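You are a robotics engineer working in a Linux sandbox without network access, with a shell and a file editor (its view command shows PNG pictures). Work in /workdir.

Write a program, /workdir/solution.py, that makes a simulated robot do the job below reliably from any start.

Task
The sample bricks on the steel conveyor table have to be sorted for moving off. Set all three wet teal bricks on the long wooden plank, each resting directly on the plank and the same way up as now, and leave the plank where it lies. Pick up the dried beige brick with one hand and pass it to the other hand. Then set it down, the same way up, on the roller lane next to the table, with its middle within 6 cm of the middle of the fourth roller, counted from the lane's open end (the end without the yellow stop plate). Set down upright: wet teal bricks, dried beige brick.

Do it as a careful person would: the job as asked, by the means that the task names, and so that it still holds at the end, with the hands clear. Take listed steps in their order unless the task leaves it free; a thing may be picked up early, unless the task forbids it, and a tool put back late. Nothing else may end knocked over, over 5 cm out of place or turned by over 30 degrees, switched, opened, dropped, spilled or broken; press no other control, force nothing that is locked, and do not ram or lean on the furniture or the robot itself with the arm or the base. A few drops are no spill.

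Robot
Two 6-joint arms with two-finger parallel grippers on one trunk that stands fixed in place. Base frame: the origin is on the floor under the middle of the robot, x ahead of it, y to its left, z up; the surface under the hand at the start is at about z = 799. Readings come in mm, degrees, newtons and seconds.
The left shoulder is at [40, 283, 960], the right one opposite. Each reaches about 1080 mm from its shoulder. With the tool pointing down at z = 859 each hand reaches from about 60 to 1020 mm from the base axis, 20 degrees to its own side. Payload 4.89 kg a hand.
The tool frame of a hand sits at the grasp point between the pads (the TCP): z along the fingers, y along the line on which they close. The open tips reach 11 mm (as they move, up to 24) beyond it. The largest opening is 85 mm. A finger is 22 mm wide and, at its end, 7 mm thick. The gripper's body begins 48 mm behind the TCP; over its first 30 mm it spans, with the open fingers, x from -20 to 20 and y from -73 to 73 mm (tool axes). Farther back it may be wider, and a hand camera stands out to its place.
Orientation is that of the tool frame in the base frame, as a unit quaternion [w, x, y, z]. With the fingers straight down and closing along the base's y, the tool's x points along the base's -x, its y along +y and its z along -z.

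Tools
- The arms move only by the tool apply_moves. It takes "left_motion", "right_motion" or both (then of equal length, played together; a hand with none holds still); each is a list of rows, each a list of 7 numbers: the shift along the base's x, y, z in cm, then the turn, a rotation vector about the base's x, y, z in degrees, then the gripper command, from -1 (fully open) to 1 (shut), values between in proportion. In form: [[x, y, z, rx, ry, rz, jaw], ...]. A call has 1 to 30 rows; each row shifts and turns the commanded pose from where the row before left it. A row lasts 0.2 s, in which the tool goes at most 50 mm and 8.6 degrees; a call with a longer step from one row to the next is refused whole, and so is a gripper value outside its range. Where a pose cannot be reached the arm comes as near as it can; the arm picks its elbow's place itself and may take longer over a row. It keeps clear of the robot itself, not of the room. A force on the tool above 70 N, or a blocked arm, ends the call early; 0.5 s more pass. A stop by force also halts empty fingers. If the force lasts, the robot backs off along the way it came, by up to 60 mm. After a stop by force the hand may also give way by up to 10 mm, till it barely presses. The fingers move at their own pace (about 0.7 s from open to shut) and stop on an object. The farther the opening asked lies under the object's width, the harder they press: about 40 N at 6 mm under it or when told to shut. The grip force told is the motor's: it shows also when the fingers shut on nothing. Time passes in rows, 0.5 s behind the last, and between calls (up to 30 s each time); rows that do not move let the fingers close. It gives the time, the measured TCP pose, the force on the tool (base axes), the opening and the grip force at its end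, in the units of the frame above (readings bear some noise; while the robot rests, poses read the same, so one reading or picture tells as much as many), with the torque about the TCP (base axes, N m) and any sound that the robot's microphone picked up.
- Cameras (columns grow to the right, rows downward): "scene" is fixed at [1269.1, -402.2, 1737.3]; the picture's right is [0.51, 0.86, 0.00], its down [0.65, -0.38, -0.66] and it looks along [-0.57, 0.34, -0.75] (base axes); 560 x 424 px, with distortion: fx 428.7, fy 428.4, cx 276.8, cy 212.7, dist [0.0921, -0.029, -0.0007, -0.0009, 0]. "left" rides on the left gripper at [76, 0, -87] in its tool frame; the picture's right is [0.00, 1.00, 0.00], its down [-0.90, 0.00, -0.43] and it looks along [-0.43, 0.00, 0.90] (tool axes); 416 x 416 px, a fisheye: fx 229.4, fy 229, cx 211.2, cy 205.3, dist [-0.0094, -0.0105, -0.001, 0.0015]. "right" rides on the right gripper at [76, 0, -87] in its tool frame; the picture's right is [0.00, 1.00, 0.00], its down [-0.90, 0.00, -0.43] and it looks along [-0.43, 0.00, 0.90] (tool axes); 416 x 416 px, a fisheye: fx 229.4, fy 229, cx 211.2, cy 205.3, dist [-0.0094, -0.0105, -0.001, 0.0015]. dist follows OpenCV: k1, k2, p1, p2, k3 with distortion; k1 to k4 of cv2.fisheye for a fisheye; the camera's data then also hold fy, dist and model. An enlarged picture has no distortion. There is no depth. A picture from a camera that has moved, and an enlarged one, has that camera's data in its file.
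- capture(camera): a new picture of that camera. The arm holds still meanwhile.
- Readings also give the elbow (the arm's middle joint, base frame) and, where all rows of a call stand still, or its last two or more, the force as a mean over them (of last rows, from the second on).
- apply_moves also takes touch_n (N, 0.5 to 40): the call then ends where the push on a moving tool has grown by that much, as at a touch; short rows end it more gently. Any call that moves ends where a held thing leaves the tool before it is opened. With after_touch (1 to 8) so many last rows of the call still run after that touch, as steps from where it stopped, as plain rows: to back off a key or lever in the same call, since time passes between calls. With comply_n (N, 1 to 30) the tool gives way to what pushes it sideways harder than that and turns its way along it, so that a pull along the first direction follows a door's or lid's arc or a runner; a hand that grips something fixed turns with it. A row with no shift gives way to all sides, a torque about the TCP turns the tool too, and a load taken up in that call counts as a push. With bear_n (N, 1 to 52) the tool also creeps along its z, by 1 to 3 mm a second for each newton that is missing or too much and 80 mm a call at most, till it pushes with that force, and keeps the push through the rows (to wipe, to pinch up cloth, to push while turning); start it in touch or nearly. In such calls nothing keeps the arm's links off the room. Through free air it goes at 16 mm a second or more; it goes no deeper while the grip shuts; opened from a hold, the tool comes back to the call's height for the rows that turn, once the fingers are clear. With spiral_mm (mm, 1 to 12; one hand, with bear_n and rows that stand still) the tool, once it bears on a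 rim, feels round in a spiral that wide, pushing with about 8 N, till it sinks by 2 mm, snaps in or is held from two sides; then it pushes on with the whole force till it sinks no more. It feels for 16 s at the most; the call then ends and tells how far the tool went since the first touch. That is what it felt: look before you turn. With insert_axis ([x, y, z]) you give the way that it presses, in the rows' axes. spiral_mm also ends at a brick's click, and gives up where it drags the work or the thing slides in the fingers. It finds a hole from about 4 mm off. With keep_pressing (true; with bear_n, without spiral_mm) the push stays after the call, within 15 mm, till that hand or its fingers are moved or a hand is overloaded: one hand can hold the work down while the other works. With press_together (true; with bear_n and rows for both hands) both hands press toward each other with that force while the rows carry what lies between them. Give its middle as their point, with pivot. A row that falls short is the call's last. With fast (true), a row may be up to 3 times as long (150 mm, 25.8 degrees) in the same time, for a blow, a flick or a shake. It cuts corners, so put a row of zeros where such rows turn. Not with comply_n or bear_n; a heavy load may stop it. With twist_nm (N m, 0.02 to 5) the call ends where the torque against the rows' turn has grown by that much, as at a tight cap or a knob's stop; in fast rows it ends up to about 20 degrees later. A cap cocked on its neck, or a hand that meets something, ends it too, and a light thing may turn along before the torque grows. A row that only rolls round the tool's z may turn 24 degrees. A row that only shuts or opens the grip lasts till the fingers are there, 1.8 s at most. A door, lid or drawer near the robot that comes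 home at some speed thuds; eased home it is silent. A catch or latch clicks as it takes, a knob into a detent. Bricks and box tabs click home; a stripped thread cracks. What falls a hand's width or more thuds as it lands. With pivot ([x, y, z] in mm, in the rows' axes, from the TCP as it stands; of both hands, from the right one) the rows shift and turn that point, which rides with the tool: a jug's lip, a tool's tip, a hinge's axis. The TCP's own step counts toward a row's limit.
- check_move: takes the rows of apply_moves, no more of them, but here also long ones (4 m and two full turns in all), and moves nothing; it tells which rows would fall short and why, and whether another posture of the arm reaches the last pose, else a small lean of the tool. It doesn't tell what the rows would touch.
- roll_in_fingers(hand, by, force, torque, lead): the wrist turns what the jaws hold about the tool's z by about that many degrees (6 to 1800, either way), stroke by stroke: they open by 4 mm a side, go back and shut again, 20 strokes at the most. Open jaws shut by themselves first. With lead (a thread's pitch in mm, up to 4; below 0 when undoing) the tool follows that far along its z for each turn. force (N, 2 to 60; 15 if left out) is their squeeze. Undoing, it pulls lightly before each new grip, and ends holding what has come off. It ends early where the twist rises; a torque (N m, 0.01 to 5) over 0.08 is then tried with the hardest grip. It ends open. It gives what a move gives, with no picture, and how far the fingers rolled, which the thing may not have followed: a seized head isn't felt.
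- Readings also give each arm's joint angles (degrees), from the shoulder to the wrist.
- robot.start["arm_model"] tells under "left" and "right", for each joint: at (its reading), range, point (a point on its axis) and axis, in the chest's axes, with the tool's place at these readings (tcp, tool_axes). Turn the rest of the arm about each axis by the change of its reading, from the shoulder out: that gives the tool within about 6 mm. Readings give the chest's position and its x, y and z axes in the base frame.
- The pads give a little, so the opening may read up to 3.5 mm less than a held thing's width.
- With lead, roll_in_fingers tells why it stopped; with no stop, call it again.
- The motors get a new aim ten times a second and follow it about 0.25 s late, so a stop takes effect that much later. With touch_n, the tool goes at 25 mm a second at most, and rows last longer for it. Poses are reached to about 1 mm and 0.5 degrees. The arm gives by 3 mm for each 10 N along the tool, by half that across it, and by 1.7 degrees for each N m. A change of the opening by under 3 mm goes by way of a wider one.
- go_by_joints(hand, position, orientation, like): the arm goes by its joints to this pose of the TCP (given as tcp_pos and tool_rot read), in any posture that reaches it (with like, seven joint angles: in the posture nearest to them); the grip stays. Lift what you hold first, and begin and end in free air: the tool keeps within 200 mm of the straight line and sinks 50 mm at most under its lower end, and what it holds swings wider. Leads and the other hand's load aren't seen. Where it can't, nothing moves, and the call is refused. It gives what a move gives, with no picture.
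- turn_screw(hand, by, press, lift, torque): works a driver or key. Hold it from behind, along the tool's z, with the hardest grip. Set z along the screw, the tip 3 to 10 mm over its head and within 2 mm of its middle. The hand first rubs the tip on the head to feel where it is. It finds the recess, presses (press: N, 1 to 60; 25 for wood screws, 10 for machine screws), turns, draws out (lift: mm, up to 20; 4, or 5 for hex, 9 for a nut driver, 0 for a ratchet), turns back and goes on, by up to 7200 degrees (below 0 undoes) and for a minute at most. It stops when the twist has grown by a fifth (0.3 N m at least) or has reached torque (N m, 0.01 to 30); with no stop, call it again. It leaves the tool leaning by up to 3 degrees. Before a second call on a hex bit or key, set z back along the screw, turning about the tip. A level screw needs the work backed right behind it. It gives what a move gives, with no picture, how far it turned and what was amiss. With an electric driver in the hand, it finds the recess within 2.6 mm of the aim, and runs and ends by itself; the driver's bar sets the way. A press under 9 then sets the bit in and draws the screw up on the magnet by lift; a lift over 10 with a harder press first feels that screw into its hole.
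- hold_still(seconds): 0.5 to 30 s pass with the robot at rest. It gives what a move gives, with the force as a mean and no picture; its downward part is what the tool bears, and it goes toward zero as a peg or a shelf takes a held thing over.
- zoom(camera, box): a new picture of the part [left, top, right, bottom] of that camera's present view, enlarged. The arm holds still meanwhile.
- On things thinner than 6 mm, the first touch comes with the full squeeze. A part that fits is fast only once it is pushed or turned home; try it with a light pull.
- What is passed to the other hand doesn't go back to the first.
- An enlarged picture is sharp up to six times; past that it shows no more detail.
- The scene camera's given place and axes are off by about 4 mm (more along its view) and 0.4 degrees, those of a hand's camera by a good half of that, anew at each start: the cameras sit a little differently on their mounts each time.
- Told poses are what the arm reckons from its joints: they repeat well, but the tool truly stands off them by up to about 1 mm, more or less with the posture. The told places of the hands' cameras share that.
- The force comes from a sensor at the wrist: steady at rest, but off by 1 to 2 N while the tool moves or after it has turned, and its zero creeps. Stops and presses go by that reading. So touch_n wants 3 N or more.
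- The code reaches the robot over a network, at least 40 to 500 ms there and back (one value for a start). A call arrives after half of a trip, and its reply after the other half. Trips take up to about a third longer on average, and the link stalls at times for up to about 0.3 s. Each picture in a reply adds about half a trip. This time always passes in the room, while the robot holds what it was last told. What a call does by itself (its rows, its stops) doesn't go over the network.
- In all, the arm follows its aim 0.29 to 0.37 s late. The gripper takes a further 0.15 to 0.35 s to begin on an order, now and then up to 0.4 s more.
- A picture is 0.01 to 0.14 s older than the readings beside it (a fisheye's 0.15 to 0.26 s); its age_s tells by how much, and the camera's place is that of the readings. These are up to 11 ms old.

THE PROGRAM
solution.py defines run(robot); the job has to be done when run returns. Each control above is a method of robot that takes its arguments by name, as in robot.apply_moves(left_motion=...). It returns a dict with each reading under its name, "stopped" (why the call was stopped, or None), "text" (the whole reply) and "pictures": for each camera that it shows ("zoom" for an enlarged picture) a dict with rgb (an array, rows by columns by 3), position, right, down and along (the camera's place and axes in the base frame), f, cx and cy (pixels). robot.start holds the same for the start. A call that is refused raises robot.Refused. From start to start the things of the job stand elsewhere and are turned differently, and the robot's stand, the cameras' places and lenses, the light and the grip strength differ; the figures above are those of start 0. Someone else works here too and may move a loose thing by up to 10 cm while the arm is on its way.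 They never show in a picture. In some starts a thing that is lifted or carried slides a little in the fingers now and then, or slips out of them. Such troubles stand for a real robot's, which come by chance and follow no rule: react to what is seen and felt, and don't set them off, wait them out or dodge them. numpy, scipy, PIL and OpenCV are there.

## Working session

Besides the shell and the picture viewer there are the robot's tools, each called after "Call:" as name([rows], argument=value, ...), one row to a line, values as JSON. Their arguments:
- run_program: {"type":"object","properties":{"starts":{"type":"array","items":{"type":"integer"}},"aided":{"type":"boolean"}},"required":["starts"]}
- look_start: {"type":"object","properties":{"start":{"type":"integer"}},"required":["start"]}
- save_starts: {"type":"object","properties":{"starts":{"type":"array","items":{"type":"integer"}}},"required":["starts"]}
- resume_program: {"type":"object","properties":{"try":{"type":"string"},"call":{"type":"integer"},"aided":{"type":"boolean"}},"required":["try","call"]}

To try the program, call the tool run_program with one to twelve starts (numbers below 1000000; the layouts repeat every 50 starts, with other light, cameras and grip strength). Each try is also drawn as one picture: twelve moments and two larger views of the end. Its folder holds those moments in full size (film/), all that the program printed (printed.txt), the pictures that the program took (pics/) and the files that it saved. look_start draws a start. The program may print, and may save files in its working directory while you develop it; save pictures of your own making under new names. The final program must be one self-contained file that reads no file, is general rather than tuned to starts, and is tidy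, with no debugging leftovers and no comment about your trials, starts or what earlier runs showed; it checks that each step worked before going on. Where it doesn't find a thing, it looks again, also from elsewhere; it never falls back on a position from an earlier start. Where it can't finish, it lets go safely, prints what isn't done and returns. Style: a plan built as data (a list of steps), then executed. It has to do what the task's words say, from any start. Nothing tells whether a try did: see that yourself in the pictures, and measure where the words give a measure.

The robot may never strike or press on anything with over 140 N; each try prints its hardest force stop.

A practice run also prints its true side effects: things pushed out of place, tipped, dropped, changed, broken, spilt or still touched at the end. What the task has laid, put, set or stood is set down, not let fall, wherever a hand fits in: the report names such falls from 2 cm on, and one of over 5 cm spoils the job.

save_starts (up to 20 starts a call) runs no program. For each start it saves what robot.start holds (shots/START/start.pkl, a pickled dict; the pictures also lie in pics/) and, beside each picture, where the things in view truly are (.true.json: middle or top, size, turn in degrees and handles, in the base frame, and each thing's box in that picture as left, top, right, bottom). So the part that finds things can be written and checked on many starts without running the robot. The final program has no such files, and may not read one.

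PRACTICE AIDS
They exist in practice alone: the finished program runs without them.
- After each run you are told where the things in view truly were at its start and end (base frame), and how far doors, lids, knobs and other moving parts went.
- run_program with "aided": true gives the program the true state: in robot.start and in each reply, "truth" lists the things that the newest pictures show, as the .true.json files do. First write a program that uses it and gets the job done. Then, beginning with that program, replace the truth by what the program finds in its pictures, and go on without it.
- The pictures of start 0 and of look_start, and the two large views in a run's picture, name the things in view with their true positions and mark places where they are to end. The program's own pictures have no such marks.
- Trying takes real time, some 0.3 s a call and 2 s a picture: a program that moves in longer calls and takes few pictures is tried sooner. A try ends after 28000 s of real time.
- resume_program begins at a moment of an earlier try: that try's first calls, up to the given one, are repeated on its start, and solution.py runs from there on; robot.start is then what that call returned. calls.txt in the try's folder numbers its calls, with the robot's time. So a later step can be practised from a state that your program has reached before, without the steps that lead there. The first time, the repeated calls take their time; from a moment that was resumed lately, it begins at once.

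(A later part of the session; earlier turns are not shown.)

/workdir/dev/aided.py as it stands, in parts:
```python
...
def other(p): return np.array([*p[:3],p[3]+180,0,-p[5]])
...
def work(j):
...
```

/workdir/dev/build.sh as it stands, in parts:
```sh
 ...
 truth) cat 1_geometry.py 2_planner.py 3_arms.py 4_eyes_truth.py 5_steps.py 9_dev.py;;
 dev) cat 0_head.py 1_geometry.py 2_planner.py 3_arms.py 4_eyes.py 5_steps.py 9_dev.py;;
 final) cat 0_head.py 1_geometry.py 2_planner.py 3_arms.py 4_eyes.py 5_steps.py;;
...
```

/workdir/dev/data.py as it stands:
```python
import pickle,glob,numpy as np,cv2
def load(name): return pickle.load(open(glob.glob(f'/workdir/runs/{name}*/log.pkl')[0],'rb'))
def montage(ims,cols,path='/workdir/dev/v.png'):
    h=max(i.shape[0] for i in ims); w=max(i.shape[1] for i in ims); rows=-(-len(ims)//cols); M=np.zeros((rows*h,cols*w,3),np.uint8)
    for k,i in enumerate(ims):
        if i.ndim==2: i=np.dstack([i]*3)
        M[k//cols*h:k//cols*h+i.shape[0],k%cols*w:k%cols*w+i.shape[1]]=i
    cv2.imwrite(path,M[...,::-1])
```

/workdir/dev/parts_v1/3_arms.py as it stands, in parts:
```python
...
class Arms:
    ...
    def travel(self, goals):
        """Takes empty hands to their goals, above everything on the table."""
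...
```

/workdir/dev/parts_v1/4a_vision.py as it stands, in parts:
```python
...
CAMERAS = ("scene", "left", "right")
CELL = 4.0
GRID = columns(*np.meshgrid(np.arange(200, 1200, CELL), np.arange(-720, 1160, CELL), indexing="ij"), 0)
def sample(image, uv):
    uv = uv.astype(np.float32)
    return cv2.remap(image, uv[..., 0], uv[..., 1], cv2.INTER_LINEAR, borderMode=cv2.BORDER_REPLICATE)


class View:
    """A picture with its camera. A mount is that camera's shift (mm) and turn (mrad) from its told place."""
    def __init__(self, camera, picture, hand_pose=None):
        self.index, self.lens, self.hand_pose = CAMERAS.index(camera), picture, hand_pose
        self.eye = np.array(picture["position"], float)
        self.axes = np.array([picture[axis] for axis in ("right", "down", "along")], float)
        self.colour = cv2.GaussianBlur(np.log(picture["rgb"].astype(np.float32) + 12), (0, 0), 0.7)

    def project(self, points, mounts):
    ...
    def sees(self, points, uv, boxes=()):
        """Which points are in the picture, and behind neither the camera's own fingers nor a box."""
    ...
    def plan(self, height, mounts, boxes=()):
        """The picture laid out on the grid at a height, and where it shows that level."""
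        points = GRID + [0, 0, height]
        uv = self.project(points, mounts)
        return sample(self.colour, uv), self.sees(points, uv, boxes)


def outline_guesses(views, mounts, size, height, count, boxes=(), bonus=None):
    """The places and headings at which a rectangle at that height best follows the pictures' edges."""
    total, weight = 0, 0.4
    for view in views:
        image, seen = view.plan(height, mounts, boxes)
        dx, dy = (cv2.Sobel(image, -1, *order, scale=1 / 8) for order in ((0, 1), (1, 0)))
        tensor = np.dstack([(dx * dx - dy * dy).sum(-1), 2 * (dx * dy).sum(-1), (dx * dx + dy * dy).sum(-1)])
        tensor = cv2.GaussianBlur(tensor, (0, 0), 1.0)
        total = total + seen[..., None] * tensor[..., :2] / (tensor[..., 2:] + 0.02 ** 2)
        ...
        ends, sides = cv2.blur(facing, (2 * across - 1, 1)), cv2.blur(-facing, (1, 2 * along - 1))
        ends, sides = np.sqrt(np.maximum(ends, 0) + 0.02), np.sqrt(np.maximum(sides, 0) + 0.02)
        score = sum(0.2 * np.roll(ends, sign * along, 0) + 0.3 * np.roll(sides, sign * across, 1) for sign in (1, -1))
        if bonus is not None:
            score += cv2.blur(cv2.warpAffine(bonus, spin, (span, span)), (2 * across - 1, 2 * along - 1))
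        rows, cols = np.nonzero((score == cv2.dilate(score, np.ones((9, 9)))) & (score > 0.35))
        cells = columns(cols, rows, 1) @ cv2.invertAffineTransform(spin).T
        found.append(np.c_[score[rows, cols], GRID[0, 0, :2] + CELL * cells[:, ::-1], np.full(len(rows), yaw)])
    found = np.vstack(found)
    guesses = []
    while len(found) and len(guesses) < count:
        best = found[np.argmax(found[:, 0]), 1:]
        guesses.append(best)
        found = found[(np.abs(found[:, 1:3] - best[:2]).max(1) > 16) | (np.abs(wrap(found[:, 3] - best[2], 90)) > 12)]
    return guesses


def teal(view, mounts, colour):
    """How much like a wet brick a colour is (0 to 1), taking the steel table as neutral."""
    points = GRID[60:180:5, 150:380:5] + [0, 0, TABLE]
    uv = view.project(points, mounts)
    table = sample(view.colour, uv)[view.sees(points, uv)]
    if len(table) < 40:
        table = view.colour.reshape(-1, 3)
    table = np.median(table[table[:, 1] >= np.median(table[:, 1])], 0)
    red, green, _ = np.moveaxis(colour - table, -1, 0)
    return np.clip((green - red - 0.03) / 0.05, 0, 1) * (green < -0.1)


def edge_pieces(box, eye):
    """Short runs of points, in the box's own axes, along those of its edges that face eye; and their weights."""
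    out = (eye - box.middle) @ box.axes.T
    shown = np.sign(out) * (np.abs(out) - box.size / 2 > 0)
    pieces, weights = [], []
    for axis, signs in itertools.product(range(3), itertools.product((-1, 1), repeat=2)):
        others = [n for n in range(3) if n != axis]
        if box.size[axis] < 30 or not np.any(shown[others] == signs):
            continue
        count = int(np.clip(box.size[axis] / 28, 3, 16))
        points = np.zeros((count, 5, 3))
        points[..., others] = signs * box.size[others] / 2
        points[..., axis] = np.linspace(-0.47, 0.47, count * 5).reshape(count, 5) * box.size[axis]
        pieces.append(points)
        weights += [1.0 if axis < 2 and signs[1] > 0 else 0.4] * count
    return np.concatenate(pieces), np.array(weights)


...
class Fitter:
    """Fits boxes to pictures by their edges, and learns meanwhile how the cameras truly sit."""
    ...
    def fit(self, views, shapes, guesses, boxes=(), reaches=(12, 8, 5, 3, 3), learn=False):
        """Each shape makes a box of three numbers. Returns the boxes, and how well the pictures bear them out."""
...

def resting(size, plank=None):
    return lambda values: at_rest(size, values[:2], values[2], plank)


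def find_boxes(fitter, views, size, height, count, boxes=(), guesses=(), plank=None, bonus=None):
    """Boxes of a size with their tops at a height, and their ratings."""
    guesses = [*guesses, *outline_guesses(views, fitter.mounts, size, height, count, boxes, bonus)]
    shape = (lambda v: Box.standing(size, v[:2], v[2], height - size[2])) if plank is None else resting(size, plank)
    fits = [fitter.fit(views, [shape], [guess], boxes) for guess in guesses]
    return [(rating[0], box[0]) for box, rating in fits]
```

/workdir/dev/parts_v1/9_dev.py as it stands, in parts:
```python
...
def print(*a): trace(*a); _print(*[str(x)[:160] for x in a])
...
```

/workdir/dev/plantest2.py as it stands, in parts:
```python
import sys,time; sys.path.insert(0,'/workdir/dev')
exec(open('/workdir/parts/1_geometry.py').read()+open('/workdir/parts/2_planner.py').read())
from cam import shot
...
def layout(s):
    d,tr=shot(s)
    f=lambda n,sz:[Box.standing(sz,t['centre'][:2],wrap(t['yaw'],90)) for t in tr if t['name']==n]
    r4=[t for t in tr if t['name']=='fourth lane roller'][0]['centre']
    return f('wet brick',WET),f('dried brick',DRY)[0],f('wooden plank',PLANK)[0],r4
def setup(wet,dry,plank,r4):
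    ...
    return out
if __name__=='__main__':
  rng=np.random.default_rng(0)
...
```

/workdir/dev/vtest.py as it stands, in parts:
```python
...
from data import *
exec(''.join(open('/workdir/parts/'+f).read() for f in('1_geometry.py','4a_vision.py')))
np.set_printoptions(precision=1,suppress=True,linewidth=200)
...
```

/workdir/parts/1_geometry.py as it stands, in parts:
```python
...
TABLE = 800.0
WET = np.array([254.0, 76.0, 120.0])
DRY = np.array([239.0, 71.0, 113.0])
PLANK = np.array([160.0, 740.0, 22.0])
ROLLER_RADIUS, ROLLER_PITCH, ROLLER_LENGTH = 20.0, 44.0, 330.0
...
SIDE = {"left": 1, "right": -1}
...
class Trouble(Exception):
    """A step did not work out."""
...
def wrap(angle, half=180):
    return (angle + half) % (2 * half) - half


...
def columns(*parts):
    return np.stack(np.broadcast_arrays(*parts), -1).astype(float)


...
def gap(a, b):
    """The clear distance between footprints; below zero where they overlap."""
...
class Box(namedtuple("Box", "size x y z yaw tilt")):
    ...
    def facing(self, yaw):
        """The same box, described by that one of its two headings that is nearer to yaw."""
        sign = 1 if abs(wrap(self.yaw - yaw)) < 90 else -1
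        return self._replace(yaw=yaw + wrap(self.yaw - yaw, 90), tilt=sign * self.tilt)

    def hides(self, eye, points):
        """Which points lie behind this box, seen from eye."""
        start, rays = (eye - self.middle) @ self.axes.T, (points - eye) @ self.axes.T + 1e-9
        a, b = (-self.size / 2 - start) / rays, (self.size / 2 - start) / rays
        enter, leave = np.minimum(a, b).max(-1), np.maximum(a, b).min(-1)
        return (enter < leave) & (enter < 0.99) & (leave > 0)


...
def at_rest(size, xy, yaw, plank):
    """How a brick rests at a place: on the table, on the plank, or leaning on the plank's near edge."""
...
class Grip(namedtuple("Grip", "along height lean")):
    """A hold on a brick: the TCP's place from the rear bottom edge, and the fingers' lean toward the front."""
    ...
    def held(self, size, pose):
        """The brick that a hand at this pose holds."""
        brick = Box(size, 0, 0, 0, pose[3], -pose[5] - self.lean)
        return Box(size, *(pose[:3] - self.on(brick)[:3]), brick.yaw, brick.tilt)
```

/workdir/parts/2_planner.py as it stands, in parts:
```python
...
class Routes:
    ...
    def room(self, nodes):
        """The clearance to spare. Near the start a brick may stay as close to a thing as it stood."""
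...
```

```bash
cd /workdir/parts; python3 - <<'E'
s=open('4a_vision.py').read()
s=s[:s.index("def resting(")]
s=s.replace("def outline_guesses(views, mounts, size, height, count, boxes=(), bonus=None):","def outline_guesses(views, mounts, size, height, count, boxes=(), bonus=None, near=None):")
s=s.replace("""    found = np.vstack(found)
    guesses = []
""","""    found = np.vstack(found)
    if near is not None:
        found = found[np.linalg.norm(found[:, 1:3] - near, axis=1) < 130]
    guesses = []
""")
s+='''def resting(size, plank=None):
    return lambda values: at_rest(size, values[:2], values[2], plank)


def placing(box):
    return box.x, box.y, box.yaw


def find_fourth_roller(view, mounts):
    """The rollers show as a row of bright ridges; they are counted from the end without the yellow plate."""
    image, seen = view.plan(TABLE - 12, mounts)
    pitch, length = round(ROLLER_PITCH / CELL), round(ROLLER_LENGTH / CELL) | 1
    grey = image.mean(-1)
    flanks = np.maximum(np.roll(grey, pitch // 2, 0), np.roll(grey, -(pitch // 2), 0))
    ridge = cv2.blur((np.clip(grey - flanks, -0.15, 0.15) * seen).astype(np.float32), (length, 1))
    comb = sum(np.roll(ridge, -pitch * n, 0) for n in range(6)) / 6
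    row, column = np.unravel_index(comb.argmax(), comb.shape)
    if comb[row, column] < 0.09:
        return None
    ends = []
    for step in (-pitch, pitch):
        end = row
        while 0 <= end + step < len(ridge) and ridge[end + step, column] > 0.35 * comb[row, column]:
            end += step
        beyond = np.clip(end + step * np.arange(1, 4), 0, len(ridge) - 1)
        red, green, blue = image[beyond, column - 12:column + 13].mean(1).T
        ends.append((np.max(((red + green) / 2 - blue) * seen[beyond, column]), seen[beyond[0], column], end, step))
    (plain, in_sight, first, outward), (yellow, *_) = sorted(ends)
    return GRID[first - 3 * outward, column, :2] if in_sight and yellow > plain + 0.4 else None

'''
open('4a_vision.py','w').write(s)
E
cat > 4_eyes.py <<'E'

Scene = namedtuple("Scene", "wet dry plank roller")

# Where the hands look from: the usual round, and further rounds for when something is not found.
LOOKOUTS = (
    ({"left": [660, 110, 1250, -80, 0, 0], "right": [560, -350, 1200, 0, 0, 0]},
     {"left": [640, 380, 1250, 0, 0, -12]},
     {"left": [660, 640, 1250, 80, 0, 0], "right": [380, -450, 1200, 0, 0, 0]}),
    ({"left": [620, 780, 1200, -20, 0, -8], "right": [520, -200, 1220, 30, 0, -8]},
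     {"left": [700, 330, 1220, 70, 0, 0], "right": [500, -400, 1250, 0, 0, -8]},
     {"left": [560, 450, 1230, -30, 0, -15]}),
)


class Eyes:
    """Finds the things of the job, and checks on them while the hands work."""

    def __init__(self, robot, arms):
        self.robot, self.arms = robot, arms
        self.fitter = Fitter()
        self.scene = Scene([], None, None, None)

    def look(self, *cameras):
        return [View(camera, self.robot.capture(camera=camera)["pictures"][camera],
                     self.arms.pose(camera) if camera in SIDE else None) for camera in cameras]

    def survey(self):
        views = []
        for lookouts in LOOKOUTS:
            for goals in lookouts:
                self.arms.travel(goals)
                views += self.look(*goals)
            views += self.look("scene")
            missing = self.make_out(views)
            if not missing:
                return self.scene
        raise Trouble(f"cannot find {missing}")

    def rated(self, views, shape, guesses, boxes):
        """The boxes that the guesses lead to and that stand clear of the others, each with its rating, best first."""
        fits = [self.fitter.fit(views, [shape], [guess], boxes) for guess in guesses]
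        return sorted(((rating, box) for (box,), (rating,) in fits if not any(map(box.meets, boxes))),
                      key=lambda fit: -fit[0])

    def find_wet(self, views, guesses, plank):
        wet = []
        for rating, box in self.rated(views, resting(WET, plank), guesses, []):
            if rating > 0.45 and teal_share(views, self.fitter.mounts, box) > 0.5 and not any(map(box.meets, wet)):
                wet.append(box)
        return wet[:3]

    def find_one(self, views, size, last, boxes):
        guesses = outline_guesses(views, self.fitter.mounts, size, TABLE + size[2], 8, boxes)
        fits = self.rated(views, resting(size), guesses + ([placing(last)] if last else []), boxes)
        return fits[0][1] if fits and fits[0][0] > 0.55 else None

    def make_out(self, views):
        """Finds all things in the views and keeps them as the scene; or names one that is missing."""
        last, mounts = self.scene, self.fitter.mounts
        guesses = [placing(brick) for brick in last.wet]
        for level in (TABLE + WET[2], TABLE + PLANK[2] + WET[2]):
            guesses += outline_guesses(views, mounts, WET, level, 7, bonus=0.5 * teal_plan(views, mounts, level))
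        wet = self.find_wet(views, guesses, last.plank)
        dry = self.find_one(views, DRY, last.dry, wet)
        if dry is None:
            return "the dried brick standing upright"
        plank = self.find_one(views, PLANK, last.plank, [*wet, dry])
        if plank is None:
            return "the plank"
        if last.plank is None or np.linalg.norm(plank.xy - last.plank.xy) > 10:
            wet = self.find_wet(views, guesses, plank)
        if len(wet) < 3:
            return "three wet bricks standing upright"
        rollers = [last.roller] + [find_fourth_roller(view, mounts) for view in views if view.camera == "right"]
        roller = next((place for place in rollers if place is not None), None)
        if roller is None:
            return "the lane's fourth roller"
        shapes = [resting(WET, plank)] * 3 + [resting(DRY)]
        (*wet, dry), _ = self.fitter.fit(views, shapes, [placing(box) for box in (*wet, dry)], learn=True)
        (plank,), _ = self.fitter.fit(views, [resting(PLANK)], [placing(plank)], [*wet, dry], reaches=(5, 3, 3))
        self.scene = Scene(wet, dry, plank, roller)
        return None

    def others(self, box):
        """The bricks of the scene apart from this one."""
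        return sorted([*self.scene.wet, self.scene.dry], key=lambda brick: np.linalg.norm(brick.xy - box.xy))[1:]

    def confirm(self, views, box, shape, boxes):
        """The box as the views show it, unless they show it clearly better at some other place."""
        guesses = outline_guesses(views, self.fitter.mounts, box.size, box.top, 3, boxes, near=box.xy)
        (here,), (rating,) = self.fitter.fit(views, [shape], [placing(box)], boxes)
        here = here.facing(box.yaw)
        better = [there for elsewhere, there in self.rated(views, shape, guesses, boxes) if elsewhere > rating + 0.06]
        for seen in (here, *better[:1]):
            if rating < 0.25 or np.linalg.norm(seen.xy - box.xy) > 16 or abs(wrap(seen.yaw - box.yaw, 90)) > 4:
                raise Trouble("something has been moved")
        return here

    def check_brick(self, hand, brick):
        return self.confirm(self.look(hand, "scene"), brick, resting(brick.size, self.scene.plank), self.others(brick))

    def check_plank(self, hand, bricks):
        self.confirm(self.look(hand, "scene"), self.scene.plank, resting(PLANK), bricks)

    def check_grip(self, hand, size, grip, *cameras):
        """How a held brick now lies in the fingers."""
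        pose = self.arms.pose(hand)
        (brick,), (rating,) = self.fitter.fit(
            self.look(hand, *cameras), [lambda values: Grip(*values).held(size, pose)], [grip])
        along, _, height = brick.axes @ (pose[:3] - brick.rear)
        return Grip(along, height, -pose[5] - brick.tilt) if rating > 0.2 else grip

E
python3 - <<'E'
def sub(f,a,b):
    s=open(f).read(); assert s.count(a)==1,(f,a,s.count(a)); open(f,'w').write(s.replace(a,b))
sub('1_geometry.py','''    def hides(self, eye''','''    def meets(self, other):
        """Whether two bricks would take up the same room."""
        return min(self.size[2], other.size[2]) > PLANK[2] and gap(self.footprint, other.footprint) < -10

    def hides(self, eye''')
v='4a_vision.py'
sub(v,"self.index, self.lens, self.hand_pose = CAMERAS.index(camera), picture, hand_pose","self.camera, self.index, self.lens, self.hand_pose = camera, CAMERAS.index(camera), picture, hand_pose")
s=open(v).read(); a=s.index("def teal("); b=s.index("def edge_pieces")
s=s[:a]+'''def teal(views, mounts, points):
    """How much like a wet brick the points look (0 to 1), taking the steel table as neutral."""
    total, count = 0, 0.3
    for view in views:
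        steel = GRID[60:180:5, 150:380:5] + [0, 0, TABLE]
        uv = view.project(steel, mounts)
        colours = sample(view.colour, uv)[view.sees(steel, uv)]
        if len(colours) > 40:
            neutral = np.median(colours[colours[:, 1] >= np.median(colours[:, 1])], 0)
            uv = view.project(points, mounts)
            red, green, _ = np.moveaxis(sample(view.colour, uv) - neutral, -1, 0)
            seen = view.sees(points, uv)
            total, count = total + seen * np.clip((green - red - 0.03) / 0.05, 0, 1) * (green < -0.1), count + seen
    return np.float32(total / count)


'''+s[b:]
open(v,'w').write(s)
e='4_eyes.py'
sub(e,"bonus=0.5 * teal_plan(views, mounts, level))","bonus=teal(views, mounts, GRID + [0, 0, level]) / 2)")
sub(e,'''            if rating > 0.45 and teal_share(views, self.fitter.mounts, box) > 0.5 and not any(map(box.meets, wet)):
''','''            top = box.middle + columns(*np.meshgrid([-0.4, 0, 0.4], [-0.3, 0, 0.3]), 0.5) * WET @ box.axes
            if rating > 0.45 and teal(views, self.fitter.mounts, top).mean() > 0.4 and not any(map(box.meets, wet)):
''')
E
cd ../dev; cat > etest.py <<'E'
import sys,time; sys.path.insert(0,'/workdir/dev')
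from data import *
exec(''.join(open('/workdir/parts/'+f).read() for f in('1_geometry.py','4a_vision.py','4_eyes.py')))
np.set_printoptions(precision=1,suppress=True,linewidth=200)
def view(e): return View(e['cam'],e['pic'],e['pose'].get(e['cam']))
def truth(es,name):
    out=[]
    for e in es:
        for t in e['truth'] or []:
            if t['name']==name and not any(np.linalg.norm(np.subtract(t['centre'],o['centre']))<20 for o in out): out.append(t)
    return out
def err(b,T):
    t=min(T,key=lambda t:np.linalg.norm(b.middle-t['centre'])); return np.r_[b.middle-t['centre'],wrap(b.yaw-t['yaw'],90)]
def surveys(L):
    if L[0]['tag']=='A': return [[e for e in L if e['tag'] in('A','R1','C','B','S')]]
    out=[];cur=[]
    for e in L:
        if e['tag']=='survey':
            cur.append(e)
            if e['cam']=='scene': out.append(cur); cur=[]
    return out
def draw(v,mounts,boxes,scale=1):
    im=cv2.resize(v.lens['rgb'],None,fx=scale,fy=scale,interpolation=cv2.INTER_CUBIC)
    for b in boxes:
        P,w=edge_pieces(b,v.eye); P=(b.middle+P@b.axes).reshape(-1,3); uv=v.project(P,mounts)
        for p in uv[v.sees(P,uv)]: im[int((p[1]+.5)*scale),int((p[0]+.5)*scale)]=(255,0,0)
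    return im
def runs(pat): return sorted(p.split('/')[-2] for p in glob.glob(f'/workdir/runs/{pat}*/log.pkl'))
class Spy(Eyes):
    def rated(s,views,shape,guesses,boxes):
        R=Eyes.rated(s,views,shape,guesses,boxes); s.seen.append(R); return R
def margins(E,S):
    out={}
    for R in E.seen:
        if not R: continue
        name={254:'wet brick',239:'dried brick',160:'wooden plank'}[int(R[0][1].size[0])]; T=truth(S,name)
        good=[max([r for r,b in R if np.linalg.norm(b.middle-t['centre'])<12],default=0) for t in T]
        out[name]='%s %.2f/%.2f'%(name[:3],min(good),max([r for r,b in R if np.linalg.norm(err(b,T)[:3])>=12],default=0))
    return ' '.join(out.values())
if __name__=='__main__':
  for n in runs(sys.argv[1]):
    E=Spy(None,None)
    for S in surveys(load(n)['log'])[:5]:
        E.seen=[]; t0=time.time(); m=E.make_out([view(e) for e in S]); sc=E.scene
        if m: print(n,'MISSING',m,margins(E,S)); continue
        print(n,margins(E,S),'| wet',np.abs([err(b,truth(S,'wet brick')) for b in sc.wet]).max(0),'dry',err(sc.dry,truth(S,'dried brick'))[[0,1,3]],'plank',err(sc.plank,truth(S,'wooden plank'))[[0,1,3]],'r4',sc.roller-truth(S,'fourth lane roller')[0]['centre'][:2],'%.0fs'%(time.time()-t0),flush=True)
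E
export OMP_NUM_THREADS=1 OPENBLAS_NUM_THREADS=1; (python3 etest.py 01[01] > o1.txt 2>&1 &) ; python3 etest.py 012; sleep 100; cat o1.txt
```

```text
012_start50 wet 0.82/0.60 dri 0.84/0.59 woo 0.71/0.52 | wet [0.8 0.7 0.  0.2] dry [ 0.6  0.9 -0.1] plank [ 2.7 -0.2 -0.5] r4 [ 3. -4.] 5s
012_start51 wet 0.85/0.73 dri 0.83/0.53 woo 0.72/0.67 | wet [0.4 0.6 0.  0.2] dry [0.7 1.6 0.2] plank [ 3.2  0.8 -0.4] r4 [5. 2.] 5s
012_start54 wet 0.86/0.38 dri 0.85/0.68 woo 0.65/0.52 | wet [2.1 1.  0.  0.4] dry [ 0.2  0.7 -0.5] plank [ 1.4 -0.7 -0.5] r4 [ 5. -4.] 4s
012_start57 wet 0.82/0.64 dri 0.81/0.54 woo 0.73/0.51 | wet [0.8 1.6 0.  0.4] dry [0.2 0.5 0.5] plank [ 2.6  0.  -0.3] r4 [ 3. -8.] 5s
012_start58 wet 0.85/0.60 dri 0.88/0.59 woo 0.69/0.66 | wet [1.3 0.5 0.  0.2] dry [ 0.4  1.  -0.2] plank [ 1.6 -0.8 -0.7] r4 [-3.  0.] 5s
012_start59 MISSING the lane's fourth roller wet 0.82/0.56 dri 0.83/0.59 woo 0.69/0.68
012_start60 wet 0.83/0.75 dri 0.85/0.65 woo 0.69/0.56 | wet [1.  0.9 0.  0.2] dry [ 1.9 -0.3 -0.1] plank [-0.2 -0.8 -0.3] r4 [ 7. -2.] 4s
012_start61 wet 0.84/0.65 dri 0.84/0.66 woo 0.67/0.58 | wet [1.1 0.9 0.  0.5] dry [-1.3  0.7  0.4] plank [-1.8 -0.6  0.8] r4 [5. 2.] 4s
012_start63 wet 0.80/0.37 dri 0.87/0.58 woo 0.74/0.70 | wet [0.8 0.7 0.  0.4] dry [-0.1  0.9  0. ] plank [ 2.7 -1.6 -0.6] r4 [-5. -2.] 4s
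012_start65 wet 0.78/0.60 dri 0.86/0.57 woo 0.73/0.58 | wet [0.4 1.3 0.  0.5] dry [ 2.   0.1 -0.5] plank [ 2.8 -2.1 -0.6] r4 [ 7. -2.] 5s
012_start66 wet 0.80/0.40 dri 0.85/0.58 woo 0.68/0.57 | wet [1.  2.  0.  0.7] dry [ 0.2 -0.5  0.5] plank [-0.8 -1.9  0.2] r4 [ 7. -4.] 5s
012_start67 wet 0.73/0.66 dri 0.85/0.56 woo 0.66/0.57 | wet [0.9 0.6 0.  0.5] dry [0.1 0.6 0. ] plank [ 1.4 -3.  -0.3] r4 [ 7. -2.] 5s
010_start3 wet 0.82/0.56 dri 0.87/0.60 woo 0.65/0.37 | wet [3.  3.1 0.  0.8] dry [-4.4 -1.9  0.1] plank [-4.1 -1.5 -0.3] r4 [ 7. -2.] 4s
010_start3 wet 0.83/0.63 dri 0.87/0.62 woo 0.63/0.53 | wet [2.8 3.5 0.  0.7] dry [-4.7 -1.8  0. ] plank [-3.6 -1.7 -0.3] r4 [ 7. -2.] 4s
010_start3 wet 0.82/0.64 dri 0.87/0.61 woo 0.65/0.56 | wet [2.6 3.7 0.  0.6] dry [-4.8 -1.4  0.1] plank [-4.9 -1.9 -0.5] r4 [ 7. -2.] 4s
010_start3 wet 0.82/0.58 dri 0.88/0.63 woo 0.64/0.52 | wet [3.  2.4 0.  0.4] dry [-5.2 -1.6  0.1] plank [-6.2 -1.9 -0.6] r4 [ 7. -2.] 4s
010_start3 wet 0.84/0.59 dri 0.86/0.62 woo 0.62/0.49 | wet [2.9 2.2 0.  0.4] dry [-1.3 -4.3 -0. ] plank [-5.  -1.  -0.3] r4 [ 7. -2.] 4s
011_start14 wet 0.84/0.61 dri 0.86/0.53 woo 0.70/0.56 | wet [2.7 1.8 0.  0.3] dry [-2.8 -1.8  0.3] plank [-0.8 -2.2  0.4] r4 [ 7. -2.] 4s
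011_start14 wet 0.83/0.56 dri 0.86/0.56 woo 0.71/0.42 | wet [3.6 1.9 0.  0.3] dry [-3.7 -0.7  0.4] plank [-0.6 -1.6  0.4] r4 [ 7. -2.] 4s
011_start14 wet 0.83/0.59 dri 0.85/0.56 woo 0.68/0.44 | wet [3.7 2.1 0.  0. ] dry [-4.2 -0.6  0.3] plank [-1.8 -1.8  0.4] r4 [ 7. -2.] 4s
011_start14 wet 0.80/0.46 dri 0.86/0.62 woo 0.71/0.41 | wet [3.8 1.7 0.  0.1] dry [-4.3 -0.4  0.3] plank [-1.4 -1.9  0.4] r4 [ 7. -2.] 4s
011_start14 wet 0.81/0.42 dri 0.88/0.64 woo 0.71/0.45 | wet [3.9 1.6 0.  0.2] dry [-4.  -1.6 -0.4] plank [-1.4 -1.8  0.4] r4 [ 7. -2.] 4s
011_start2 wet 0.81/0.48 dri 0.86/0.54 woo 0.72/0.49 | wet [2.1 0.6 0.  0.5] dry [-2.3  1.4  0.5] plank [-1.6  0.1 -0.4] r4 [5. 2.] 4s
011_start2 wet 0.84/0.54 dri 0.88/0.44 woo 0.70/0.61 | wet [3.2 1.2 0.  0.4] dry [-3.1  1.8  0.5] plank [-2.3 -0.2 -0.3] r4 [5. 2.] 4s
011_start2 wet 0.84/0.56 dri 0.86/0.53 woo 0.72/0.61 | wet [3.1 1.6 0.  0.2] dry [-3.7  2.1  0.7] plank [-2.5  0.2 -0.2] r4 [5. 2.] 4s
011_start2 wet 0.80/0.48 dri 0.87/0.57 woo 0.70/0.53 | wet [3.2 1.1 0.  0.2] dry [-3.7  1.9  0.6] plank [-2.3 -0.1 -0.2] r4 [5. 2.] 4s
011_start2 wet 0.81/0.51 dri 0.84/0.53 woo 0.71/0.52 | wet [3.1 1.2 0.  0.2] dry [-3.2 -1.8  0. ] plank [-2.2 -0.1 -0.3] r4 [5. 2.] 4s
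011_start22 wet 0.81/0.65 dri 0.82/0.61 woo 0.69/0.58 | wet [0.6 0.9 0.  0.2] dry [-1.2  0.3  0.3] plank [-1.9  0.9  0.2] r4 [1. 2.] 4s
011_start22 wet 0.82/0.65 dri 0.82/0.51 woo 0.70/0.45 | wet [0.4 1.  0.  0.2] dry [-0.9  0.4  0.2] plank [-1.5  0.3  0.2] r4 [1. 2.] 4s
011_start22 wet 0.82/0.65 dri 0.80/0.52 woo 0.67/0.46 | wet [0.3 1.4 0.  0.3] dry [-0.3  0.8  0.1] plank [-1.3 -0.   0.1] r4 [1. 2.] 4s
011_start22 wet 0.81/0.65 dri 0.83/0.62 woo 0.68/0.41 | wet [0.6 0.5 0.  0.4] dry [-1.3  1.   0.2] plank [-0.6  0.7  0.5] r4 [1. 2.] 4s
011_start22 wet 0.81/0.64 dri 0.82/0.55 woo 0.65/0.45 | wet [0.8 1.2 0.  0.5] dry [-1.9 -2.3 -0.6] plank [-0.5  0.   0.4] r4 [1. 2.] 3s
011_start5 wet 0.82/0.66 dri 0.88/0.68 woo 0.70/0.64 | wet [0.5 0.7 0.  0.4] dry [-0.4  1.7 -0.3] plank [ 2.4  0.7 -0.4] r4 [3. 2.] 3s
011_start5 wet 0.82/0.68 dri 0.88/0.62 woo 0.76/0.41 | wet [1.  1.1 0.  0.3] dry [-0.9  1.8 -0.3] plank [ 1.5  0.4 -0.4] r4 [3. 2.] 3s
011_start5 wet 0.83/0.70 dri 0.88/0.60 woo 0.75/0.40 | wet [0.8 1.1 0.  0.3] dry [-1.4  1.9 -0.3] plank [ 1.1  0.2 -0.4] r4 [3. 2.] 3s
011_start5 wet 0.87/0.68 dri 0.88/0.60 woo 0.69/0.38 | wet [0.2 0.8 0.  0.3] dry [-1.5  1.8 -0.4] plank [ 1.2  0.3 -0.4] r4 [3. 2.] 3s
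011_start5 wet 0.86/0.69 dri 0.85/0.67 woo 0.71/0.45 | wet [0.3 1.  0.  0.3] dry [-1.1 -1.8 -0.1] plank [ 1.4  0.5 -0.4] r4 [3. 2.] 3s
011_start6 wet 0.88/0.48 dri 0.87/0.68 woo 0.72/0.51 | wet [1.1 1.7 0.  0.2] dry [-1.7  2.8 -0.1] plank [1.6 1.6 0.3] r4 [5. 2.] 4s
011_start6 wet 0.87/0.35 dri 0.88/0.67 woo 0.66/0.48 | wet [1.  1.9 0.  0.3] dry [-1.5  2.8 -0.1] plank [1.3 1.6 0.1] r4 [5. 2.] 4s
011_start6 wet 0.88/0.43 dri 0.88/0.62 woo 0.70/0.45 | wet [1.1 1.5 0.  0.2] dry [-1.2  2.9 -0.1] plank [-0.9  0.5 -0.6] r4 [5. 2.] 4s
011_start6 wet 0.88/0.63 dri 0.88/0.65 woo 0.76/0.58 | wet [1.4 1.  0.  0.1] dry [-1.7  2.4 -0.1] plank [-0.6  0.5 -0.4] r4 [5. 2.] 4s
011_start6 wet 0.89/0.66 dri 0.88/0.65 woo 0.76/0.43 | wet [1.4 1.1 0.  0.2] dry [-0.8 -1.2 -0.3] plank [-0.1  0.5 -0.3] r4 [5. 2.] 3s
011_start9 wet 0.79/0.57 dri 0.84/0.59 woo 0.71/0.63 | wet [1.8 0.4 0.  0. ] dry [-2.2  1.4 -0.2] plank [-1.1  1.3 -0.2] r4 [3. 2.] 3s
011_start9 wet 0.83/0.68 dri 0.85/0.54 woo 0.72/0.56 | wet [1.5 1.7 0.  0.2] dry [-1.9  2.2 -0.2] plank [-0.6  1.5 -0.3] r4 [3. 2.] 3s
011_start9 wet 0.81/0.65 dri 0.85/0.56 woo 0.73/0.52 | wet [1.2 1.3 0.  0.2] dry [-1.4  1.9 -0.1] plank [-0.3  1.4 -0.2] r4 [3. 2.] 4s
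011_start9 wet 0.82/0.65 dri 0.85/0.55 woo 0.72/0.53 | wet [1.1 1.3 0.  0.1] dry [-1.7  2.2 -0.2] plank [-0.2  1.4 -0.2] r4 [3. 2.] 4s
011_start9 wet 0.81/0.64 dri 0.85/0.58 woo 0.72/0.55 | wet [1.  1.5 0.  0.1] dry [-1.3  2.3 -0.1] plank [ 0.2  1.5 -0.2] r4 [3. 2.] 4s
```

```bash
cd /workdir/dev; sed -i 's/        weights += \[1.0 if axis < 2 and signs\[1\] > 0 else 0.4\] \* count/        weights += [(6.0 if axis < 2 and signs[1] > 0 else 2.0) \/ count] * count/' ../parts/4a_vision.py; grep -n "weights += " ../parts/4a_vision.py
cat > t.py <<'E'
from etest import *
L=load('012_start59')['log']; v=view([e for e in L if e['tag']=='R1'][0])
src=open('/workdir/parts/4a_vision.py').read(); src=src[src.index('def find_fourth'):].replace("    (plain,","    print(ends,row,column,(ridge[row%11::11,column]*100).round(),seen[row%11::11,column].astype(int))\n    (plain,")
exec(src); print(find_fourth_roller(v,np.zeros((3,6))))
E
export OMP_NUM_THREADS=1 OPENBLAS_NUM_THREADS=1; python3 t.py; (python3 etest.py 01[01] > o1.txt 2>&1 &) ; python3 etest.py 012 | cut -c1-150; sleep 85; cut -d'|' -f1 o1.txt | awk '{print $3,$5,$7}' | paste - - - - -
```

```text
130:        weights += [(6.0 if axis < 2 and signs[1] > 0 else 2.0) / count] * count
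[(np.float32(0.18241262), np.True_, np.int64(82), -11), (np.float32(0.34926486), np.True_, np.int64(181), 11)] 82 99 [ -0. -10.  -7.  -9.  -8.  -3.  -8.  14.  15.  14.  14.  15.  14.  12.  12.   8.   5.   2.  -9. -13.  -2.   0.   0.] [0 1 1 1 1 1 1 1 1 1 1 1 1 1 1 1 1 1 1 1 1 0 0]
None
012_start50 wet 0.81/0.50 dri 0.85/0.53 woo 0.69/0.53 | wet [0.8 0.7 0.  0.3] dry [ 0.6  0.8 -0. ] plank [ 2.4 -0.3 -0.5] r4 [ 3. -4.] 4s
012_start51 wet 0.85/0.67 dri 0.82/0.49 woo 0.70/0.59 | wet [0.6 0.6 0.  0.2] dry [0.5 1.6 0.2] plank [0.9 0.9 0. ] r4 [5. 2.] 4s
012_start54 wet 0.86/0.38 dri 0.85/0.62 woo 0.68/0.59 | wet [1.9 1.1 0.  0.4] dry [ 0.2  1.  -0.5] plank [-0.2 -0.4 -0.1] r4 [ 5. -4.] 5s
012_start57 wet 0.82/0.53 dri 0.81/0.52 woo 0.71/0.54 | wet [0.7 2.  0.  0.4] dry [0.5 0.6 0.5] plank [ 2.4 -0.2 -0.3] r4 [ 3. -8.] 5s
012_start58 wet 0.83/0.61 dri 0.88/0.54 woo 0.71/0.57 | wet [1.3 0.5 0.  0.3] dry [ 0.5  0.8 -0.2] plank [ 1.4 -0.9 -0.7] r4 [-3.  0.] 5s
012_start59 MISSING the lane's fourth roller wet 0.82/0.46 dri 0.81/0.53 woo 0.73/0.61
012_start60 wet 0.84/0.70 dri 0.86/0.59 woo 0.68/0.58 | wet [0.9 0.9 0.  0.2] dry [ 1.8 -0.  -0.2] plank [-0.3 -0.6 -0.2] r4 [ 7. -2.] 5s
012_start61 wet 0.85/0.41 dri 0.81/0.61 woo 0.69/0.58 | wet [1.  1.1 0.  0.5] dry [-1.2  0.9  0.4] plank [-2.1 -0.5  0.8] r4 [5. 2.] 5s
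012_start63 wet 0.80/0.56 dri 0.88/0.53 woo 0.72/0.58 | wet [0.8 0.5 0.  0.3] dry [-0.1  0.8  0. ] plank [ 2.2 -1.2 -0.6] r4 [-5. -2.] 4s
012_start65 wet 0.80/0.51 dri 0.87/0.52 woo 0.73/0.65 | wet [0.4 1.4 0.  0.5] dry [ 2.1  0.1 -0.6] plank [ 2.5 -1.9 -0.6] r4 [ 7. -2.] 4s
012_start66 wet 0.81/0.43 dri 0.81/0.60 woo 0.73/0.58 | wet [0.9 1.5 0.  0.8] dry [-0.2 -0.3  0.3] plank [-1.5 -1.9  0.3] r4 [ 7. -4.] 4s
012_start67 wet 0.74/0.63 dri 0.86/0.51 woo 0.68/0.60 | wet [1.1 0.6 0.  0.5] dry [ 0.1  0.6 -0. ] plank [-0.  -2.6 -0.1] r4 [ 7. -2.] 5s
0.79/0.65 0.88/0.56 0.63/0.41	0.81/0.46 0.88/0.59 0.66/0.46	0.83/0.50 0.88/0.58 0.67/0.61	0.85/0.48 0.88/0.58 0.60/0.56	0.87/0.49 0.87/0.59 0.59/0.58
0.83/0.53 0.86/0.53 0.69/0.54	0.82/0.48 0.86/0.55 0.71/0.47	0.83/0.53 0.85/0.53 0.70/0.49	0.83/0.52 0.85/0.55 0.70/0.45	0.83/0.52 0.89/0.55 0.69/0.44
0.82/0.46 0.86/0.50 0.69/0.54	0.79/0.53 0.88/0.47 0.70/0.55	0.83/0.55 0.86/0.51 0.72/0.56	0.82/0.48 0.88/0.51 0.71/0.51	0.84/0.50 0.86/0.52 0.72/0.50
0.82/0.56 0.82/0.57 0.68/0.65	0.82/0.52 0.82/0.46 0.68/0.51	0.81/0.50 0.80/0.48 0.67/0.51	0.82/0.61 0.83/0.50 0.68/0.51	0.83/0.60 0.82/0.54 0.63/0.54
0.83/0.55 0.89/0.53 0.69/0.66	0.81/0.55 0.89/0.57 0.73/0.44	0.83/0.59 0.89/0.57 0.72/0.37	0.87/0.59 0.89/0.54 0.69/0.37	0.85/0.58 0.85/0.62 0.70/0.36
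0.88/0.53 0.89/0.64 0.73/0.56	0.87/0.48 0.89/0.59 0.66/0.51	0.88/0.48 0.89/0.57 0.71/0.50	0.89/0.54 0.89/0.59 0.76/0.65	0.89/0.43 0.88/0.60 0.76/0.51
0.82/0.51 0.82/0.57 0.68/0.64	0.83/0.55 0.84/0.49 0.69/0.52	0.82/0.54 0.84/0.52 0.70/0.54	0.82/0.54 0.84/0.51 0.69/0.53	0.81/0.54 0.85/0.52 0.70/0.56
```

```bash
cd /workdir/dev; sed -i 's/view.plan(TABLE - 12, mounts)/view.plan(TABLE - 7, mounts)/; s/end + step \* np.arange(1, 4)/end + step * np.arange(1, 5)/' ../parts/4a_vision.py
cat > t.py <<'E'
from etest import *
ims=[]
for n in runs('01[012]'):
    L=load(n)['log']; r4=truth(L,'fourth lane roller')[0]['centre'][:2]
    out=[find_fourth_roller(view(e),np.zeros((3,6))) for e in [e for e in L if e['cam']=='right' and e['tag'] in('survey','R1','R2')][:2]]
    print(n[-7:],*[None if o is None else o-r4 for o in out],end='; ')
print()
for n,k in(('010_start3',4),('010_start3',3),('011_start22',0),('011_start5',0),('011_start9',0),('012_start65',0),('012_start67',0),('012_start54',0)):
    S=surveys(load(n)['log'])[k]; E=Spy(None,None); E.seen=[]; V=[view(e) for e in S]; E.make_out(V)
    R=[R for R in E.seen if R and R[0][1].size[0]==160][0]
    print(n,[(round(float(r),2),err(b,truth(S,'wooden plank'))[[0,1,3]].round().tolist()) for r,b in R[:5]])
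    if n=='010_start3' and k==4: ims=[draw(v,E.fitter.mounts,[R[0][1]],2)[:700] for v in V if v.camera!='right']
montage([i[:,-832:] for i in ims],2)
E
python3 t.py
```

```text
_start3 [ 3. -2.] [3. 2.]; start14 [ 3. -2.] [ 7. -2.]; _start2 [5. 2.] [5. 2.]; start22 [1. 2.] [1. 2.]; _start5 [3. 2.] [3. 2.]; _start6 [1. 2.] [1. 2.]; _start9 [ 3. -2.] [ 3. -2.]; start50 None None; start51 [1. 2.] None; start54 [ 5. -4.] None; start57 None None; start58 [-3.  0.] None; start59 None None; start60 [ 7. -2.] None; start61 [5. 2.] None; start63 [-5. -6.] None; start65 [ 3. -2.] None; start66 [ 3. -8.] [ 7. -4.]; start67 [ 3. -2.] None; 
010_start3 [(0.72, [11.0, -501.0, 0.0]), (0.7, [-27.0, -501.0, 0.0]), (0.67, [1.0, -1.0, 0.0]), (0.66, [-69.0, -500.0, 0.0]), (0.6, [-14.0, -501.0, -2.0])]
010_start3 [(0.7, [12.0, -501.0, 0.0]), (0.66, [1.0, -2.0, 0.0]), (0.65, [-62.0, -501.0, -1.0]), (0.6, [-16.0, -501.0, -2.0]), (0.46, [-92.0, -498.0, -4.0])]
011_start22 [(0.68, [-3.0, -1.0, 0.0]), (0.65, [-175.0, -509.0, 1.0]), (0.53, [-224.0, -525.0, 2.0]), (0.52, [-149.0, -515.0, 4.0]), (0.46, [-250.0, -509.0, 5.0])]
011_start5 [(0.69, [1.0, -0.0, -0.0]), (0.66, [-164.0, -423.0, 0.0]), (0.57, [-250.0, -425.0, 1.0]), (0.52, [-233.0, -423.0, 3.0]), (0.49, [-14.0, -4.0, -3.0])]
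011_start9 [(0.68, [-2.0, 10.0, -0.0]), (0.64, [-279.0, -407.0, 1.0]), (0.58, [-3.0, -84.0, -0.0]), (0.56, [-311.0, -408.0, -1.0]), (0.5, [-349.0, -409.0, -1.0])]
012_start65 [(0.73, [2.0, -1.0, -1.0]), (0.65, [-178.0, -403.0, 1.0]), (0.49, [-16.0, -1.0, -4.0]), (0.45, [-336.0, -402.0, 2.0]), (0.45, [-149.0, -402.0, 6.0])]
012_start67 [(0.68, [-2.0, -7.0, -1.0]), (0.6, [-250.0, -373.0, -0.0]), (0.54, [-212.0, -375.0, 1.0]), (0.5, [-165.0, -377.0, 1.0]), (0.48, [-18.0, -4.0, -5.0])]
012_start54 [(0.68, [-2.0, 0.0, 0.0]), (0.59, [-163.0, -273.0, 0.0]), (0.56, [-343.0, -276.0, -1.0]), (0.46, [-255.0, -615.0, 1.0]), (0.45, [-172.0, -614.0, 0.0])]
```

View /workdir/dev/v.png

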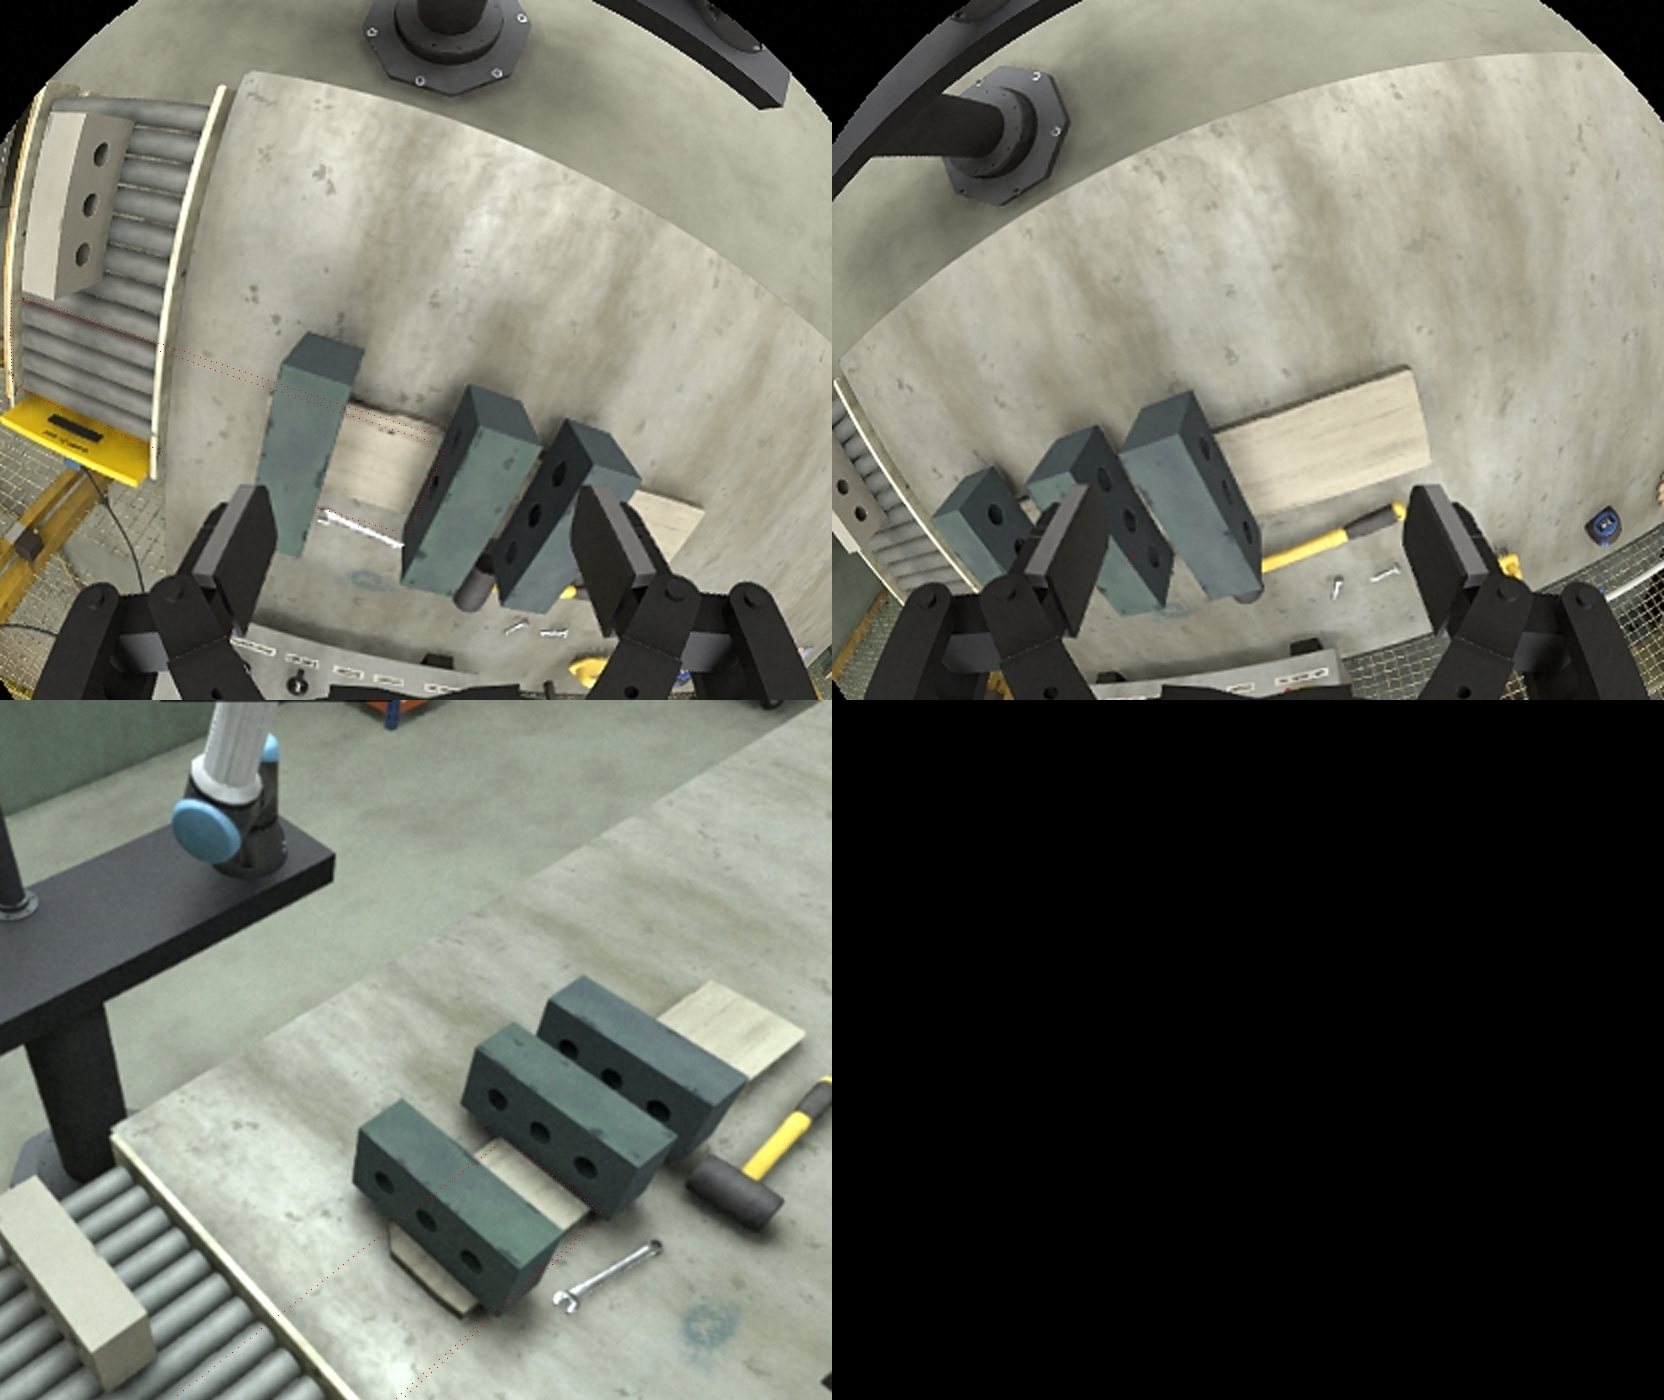

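```bash
cd /workdir/dev; cat > t.py <<'E'
from etest import *
src0=open('/workdir/parts/4a_vision.py').read(); src0=src0[src0.index('def find_fourth'):].replace("    (plain,","    print(np.array(ends,float).ravel(),(ridge[row%11::11,column]*100).round().astype(int))\n    (plain,")
for n,tag in(('012_start59','R1'),('012_start50','R1'),('012_start57','R2')):
  L=load(n)['log']; v=view([e for e in L if e['tag']==tag][0]); print(n,v.lens['age_s'],v.hand_pose)
  for h in(7,14,20,26):
    exec(src0.replace('TABLE - 7',f'TABLE - {h}')); print(h,end=' '); find_fourth_roller(v,np.zeros((3,6)))
E
python3 t.py
```

```text
012_start59 0.21 [ 559.8 -350.1 1199.7   -0.     0.     0. ]
7 [  0.2   1.   81.  -11.    0.3   1.  169.   11. ] [  0  -8  -7 -10  -9  -2  -7  14  14  14  14  14  14  12  12   9   4  -1 -12 -12  -5   0   0]
14 [  0.2   1.   82.  -11.    1.6   1.  192.   11. ] [  0 -10  -7  -8  -8  -3  -8  14  15  14  14  15  14  12  13  13  11   9   0 -13   0   0   0]
20 [  0.2   1.   82.  -11.    1.7   1.  203.   11. ] [ -1 -10  -6  -8  -7  -3  -8  14  15  14  15  15  14  12  13  14  15  15  15 -14   1   0   0]
26 [  0.2   1.   83.  -11.    1.5   1.  204.   11. ] [ -2 -11  -4  -1  -4  -2  -9  15  15  15  15  15  15  12  13  14  15  15  15 -14   1   0   0]
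012_start50 0.199 [ 560.2 -349.7 1199.7   -0.     0.     0. ]
7 [  0.1   1.   57.  -11.    0.1   1.  145.   11. ] [  0  -8  -6  -9  -2  14  15  15  15  15  14  14  12   7   4   1  -2 -10 -15 -14  -8   0   0]
14 [  0.1   1.   57.  -11.    1.6   1.  178.   11. ] [  0  -9  -5  -9  -1  14  15  15  15  15  15  15  15  11  12  13  13 -13 -11  15  -3   0   0]
20 [  0.1   1.   57.  -11.    1.6   1.  178.   11. ] [  0 -10  -5  -9  -1  13  15  15  15  15  15  15  15  11  13  14  14 -14  -4  15  -1   0   0]
26 [  0.1   1.   57.  -11.    1.5   1.  178.   11. ] [  0 -10  -4  -9  -2  10  15  15  15  15  15  15  15  11  13  13  13 -15  -2  12  -2   0   0]
012_start57 0.17 [ 519.6 -249.9 1219.7   30.1    0.1   -9.9]
7 [  0.1   1.   82.  -11.    0.    1.  181.   11. ] [ -1  -3  -4  -6   0  -1 -10  14  15  15  15  15  15  14  13  11   6   3   1  -1   0   0   0]
14 [  0.1   1.   83.  -11.    0.    0.  193.   11. ] [-1 -3 -5 -7  0 -1 -8 14 15 15 15 15 15 15 15 15 11  8  5 -1  0  0  0]
20 [  0.1   1.   83.  -11.    0.    0.  204.   11. ] [-1 -3 -5 -7  0 -1 -8 15 15 15 15 15 15 15 15 15 12  9  5 -2  0  0  0]
26 [  0.1   1.   84.  -11.    0.    0.  205.   11. ] [-1 -3 -5 -7 -1 -1 -7  8 14 15 15 15 15 15 15 15 12  9  5 -2  0  0  0]
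```

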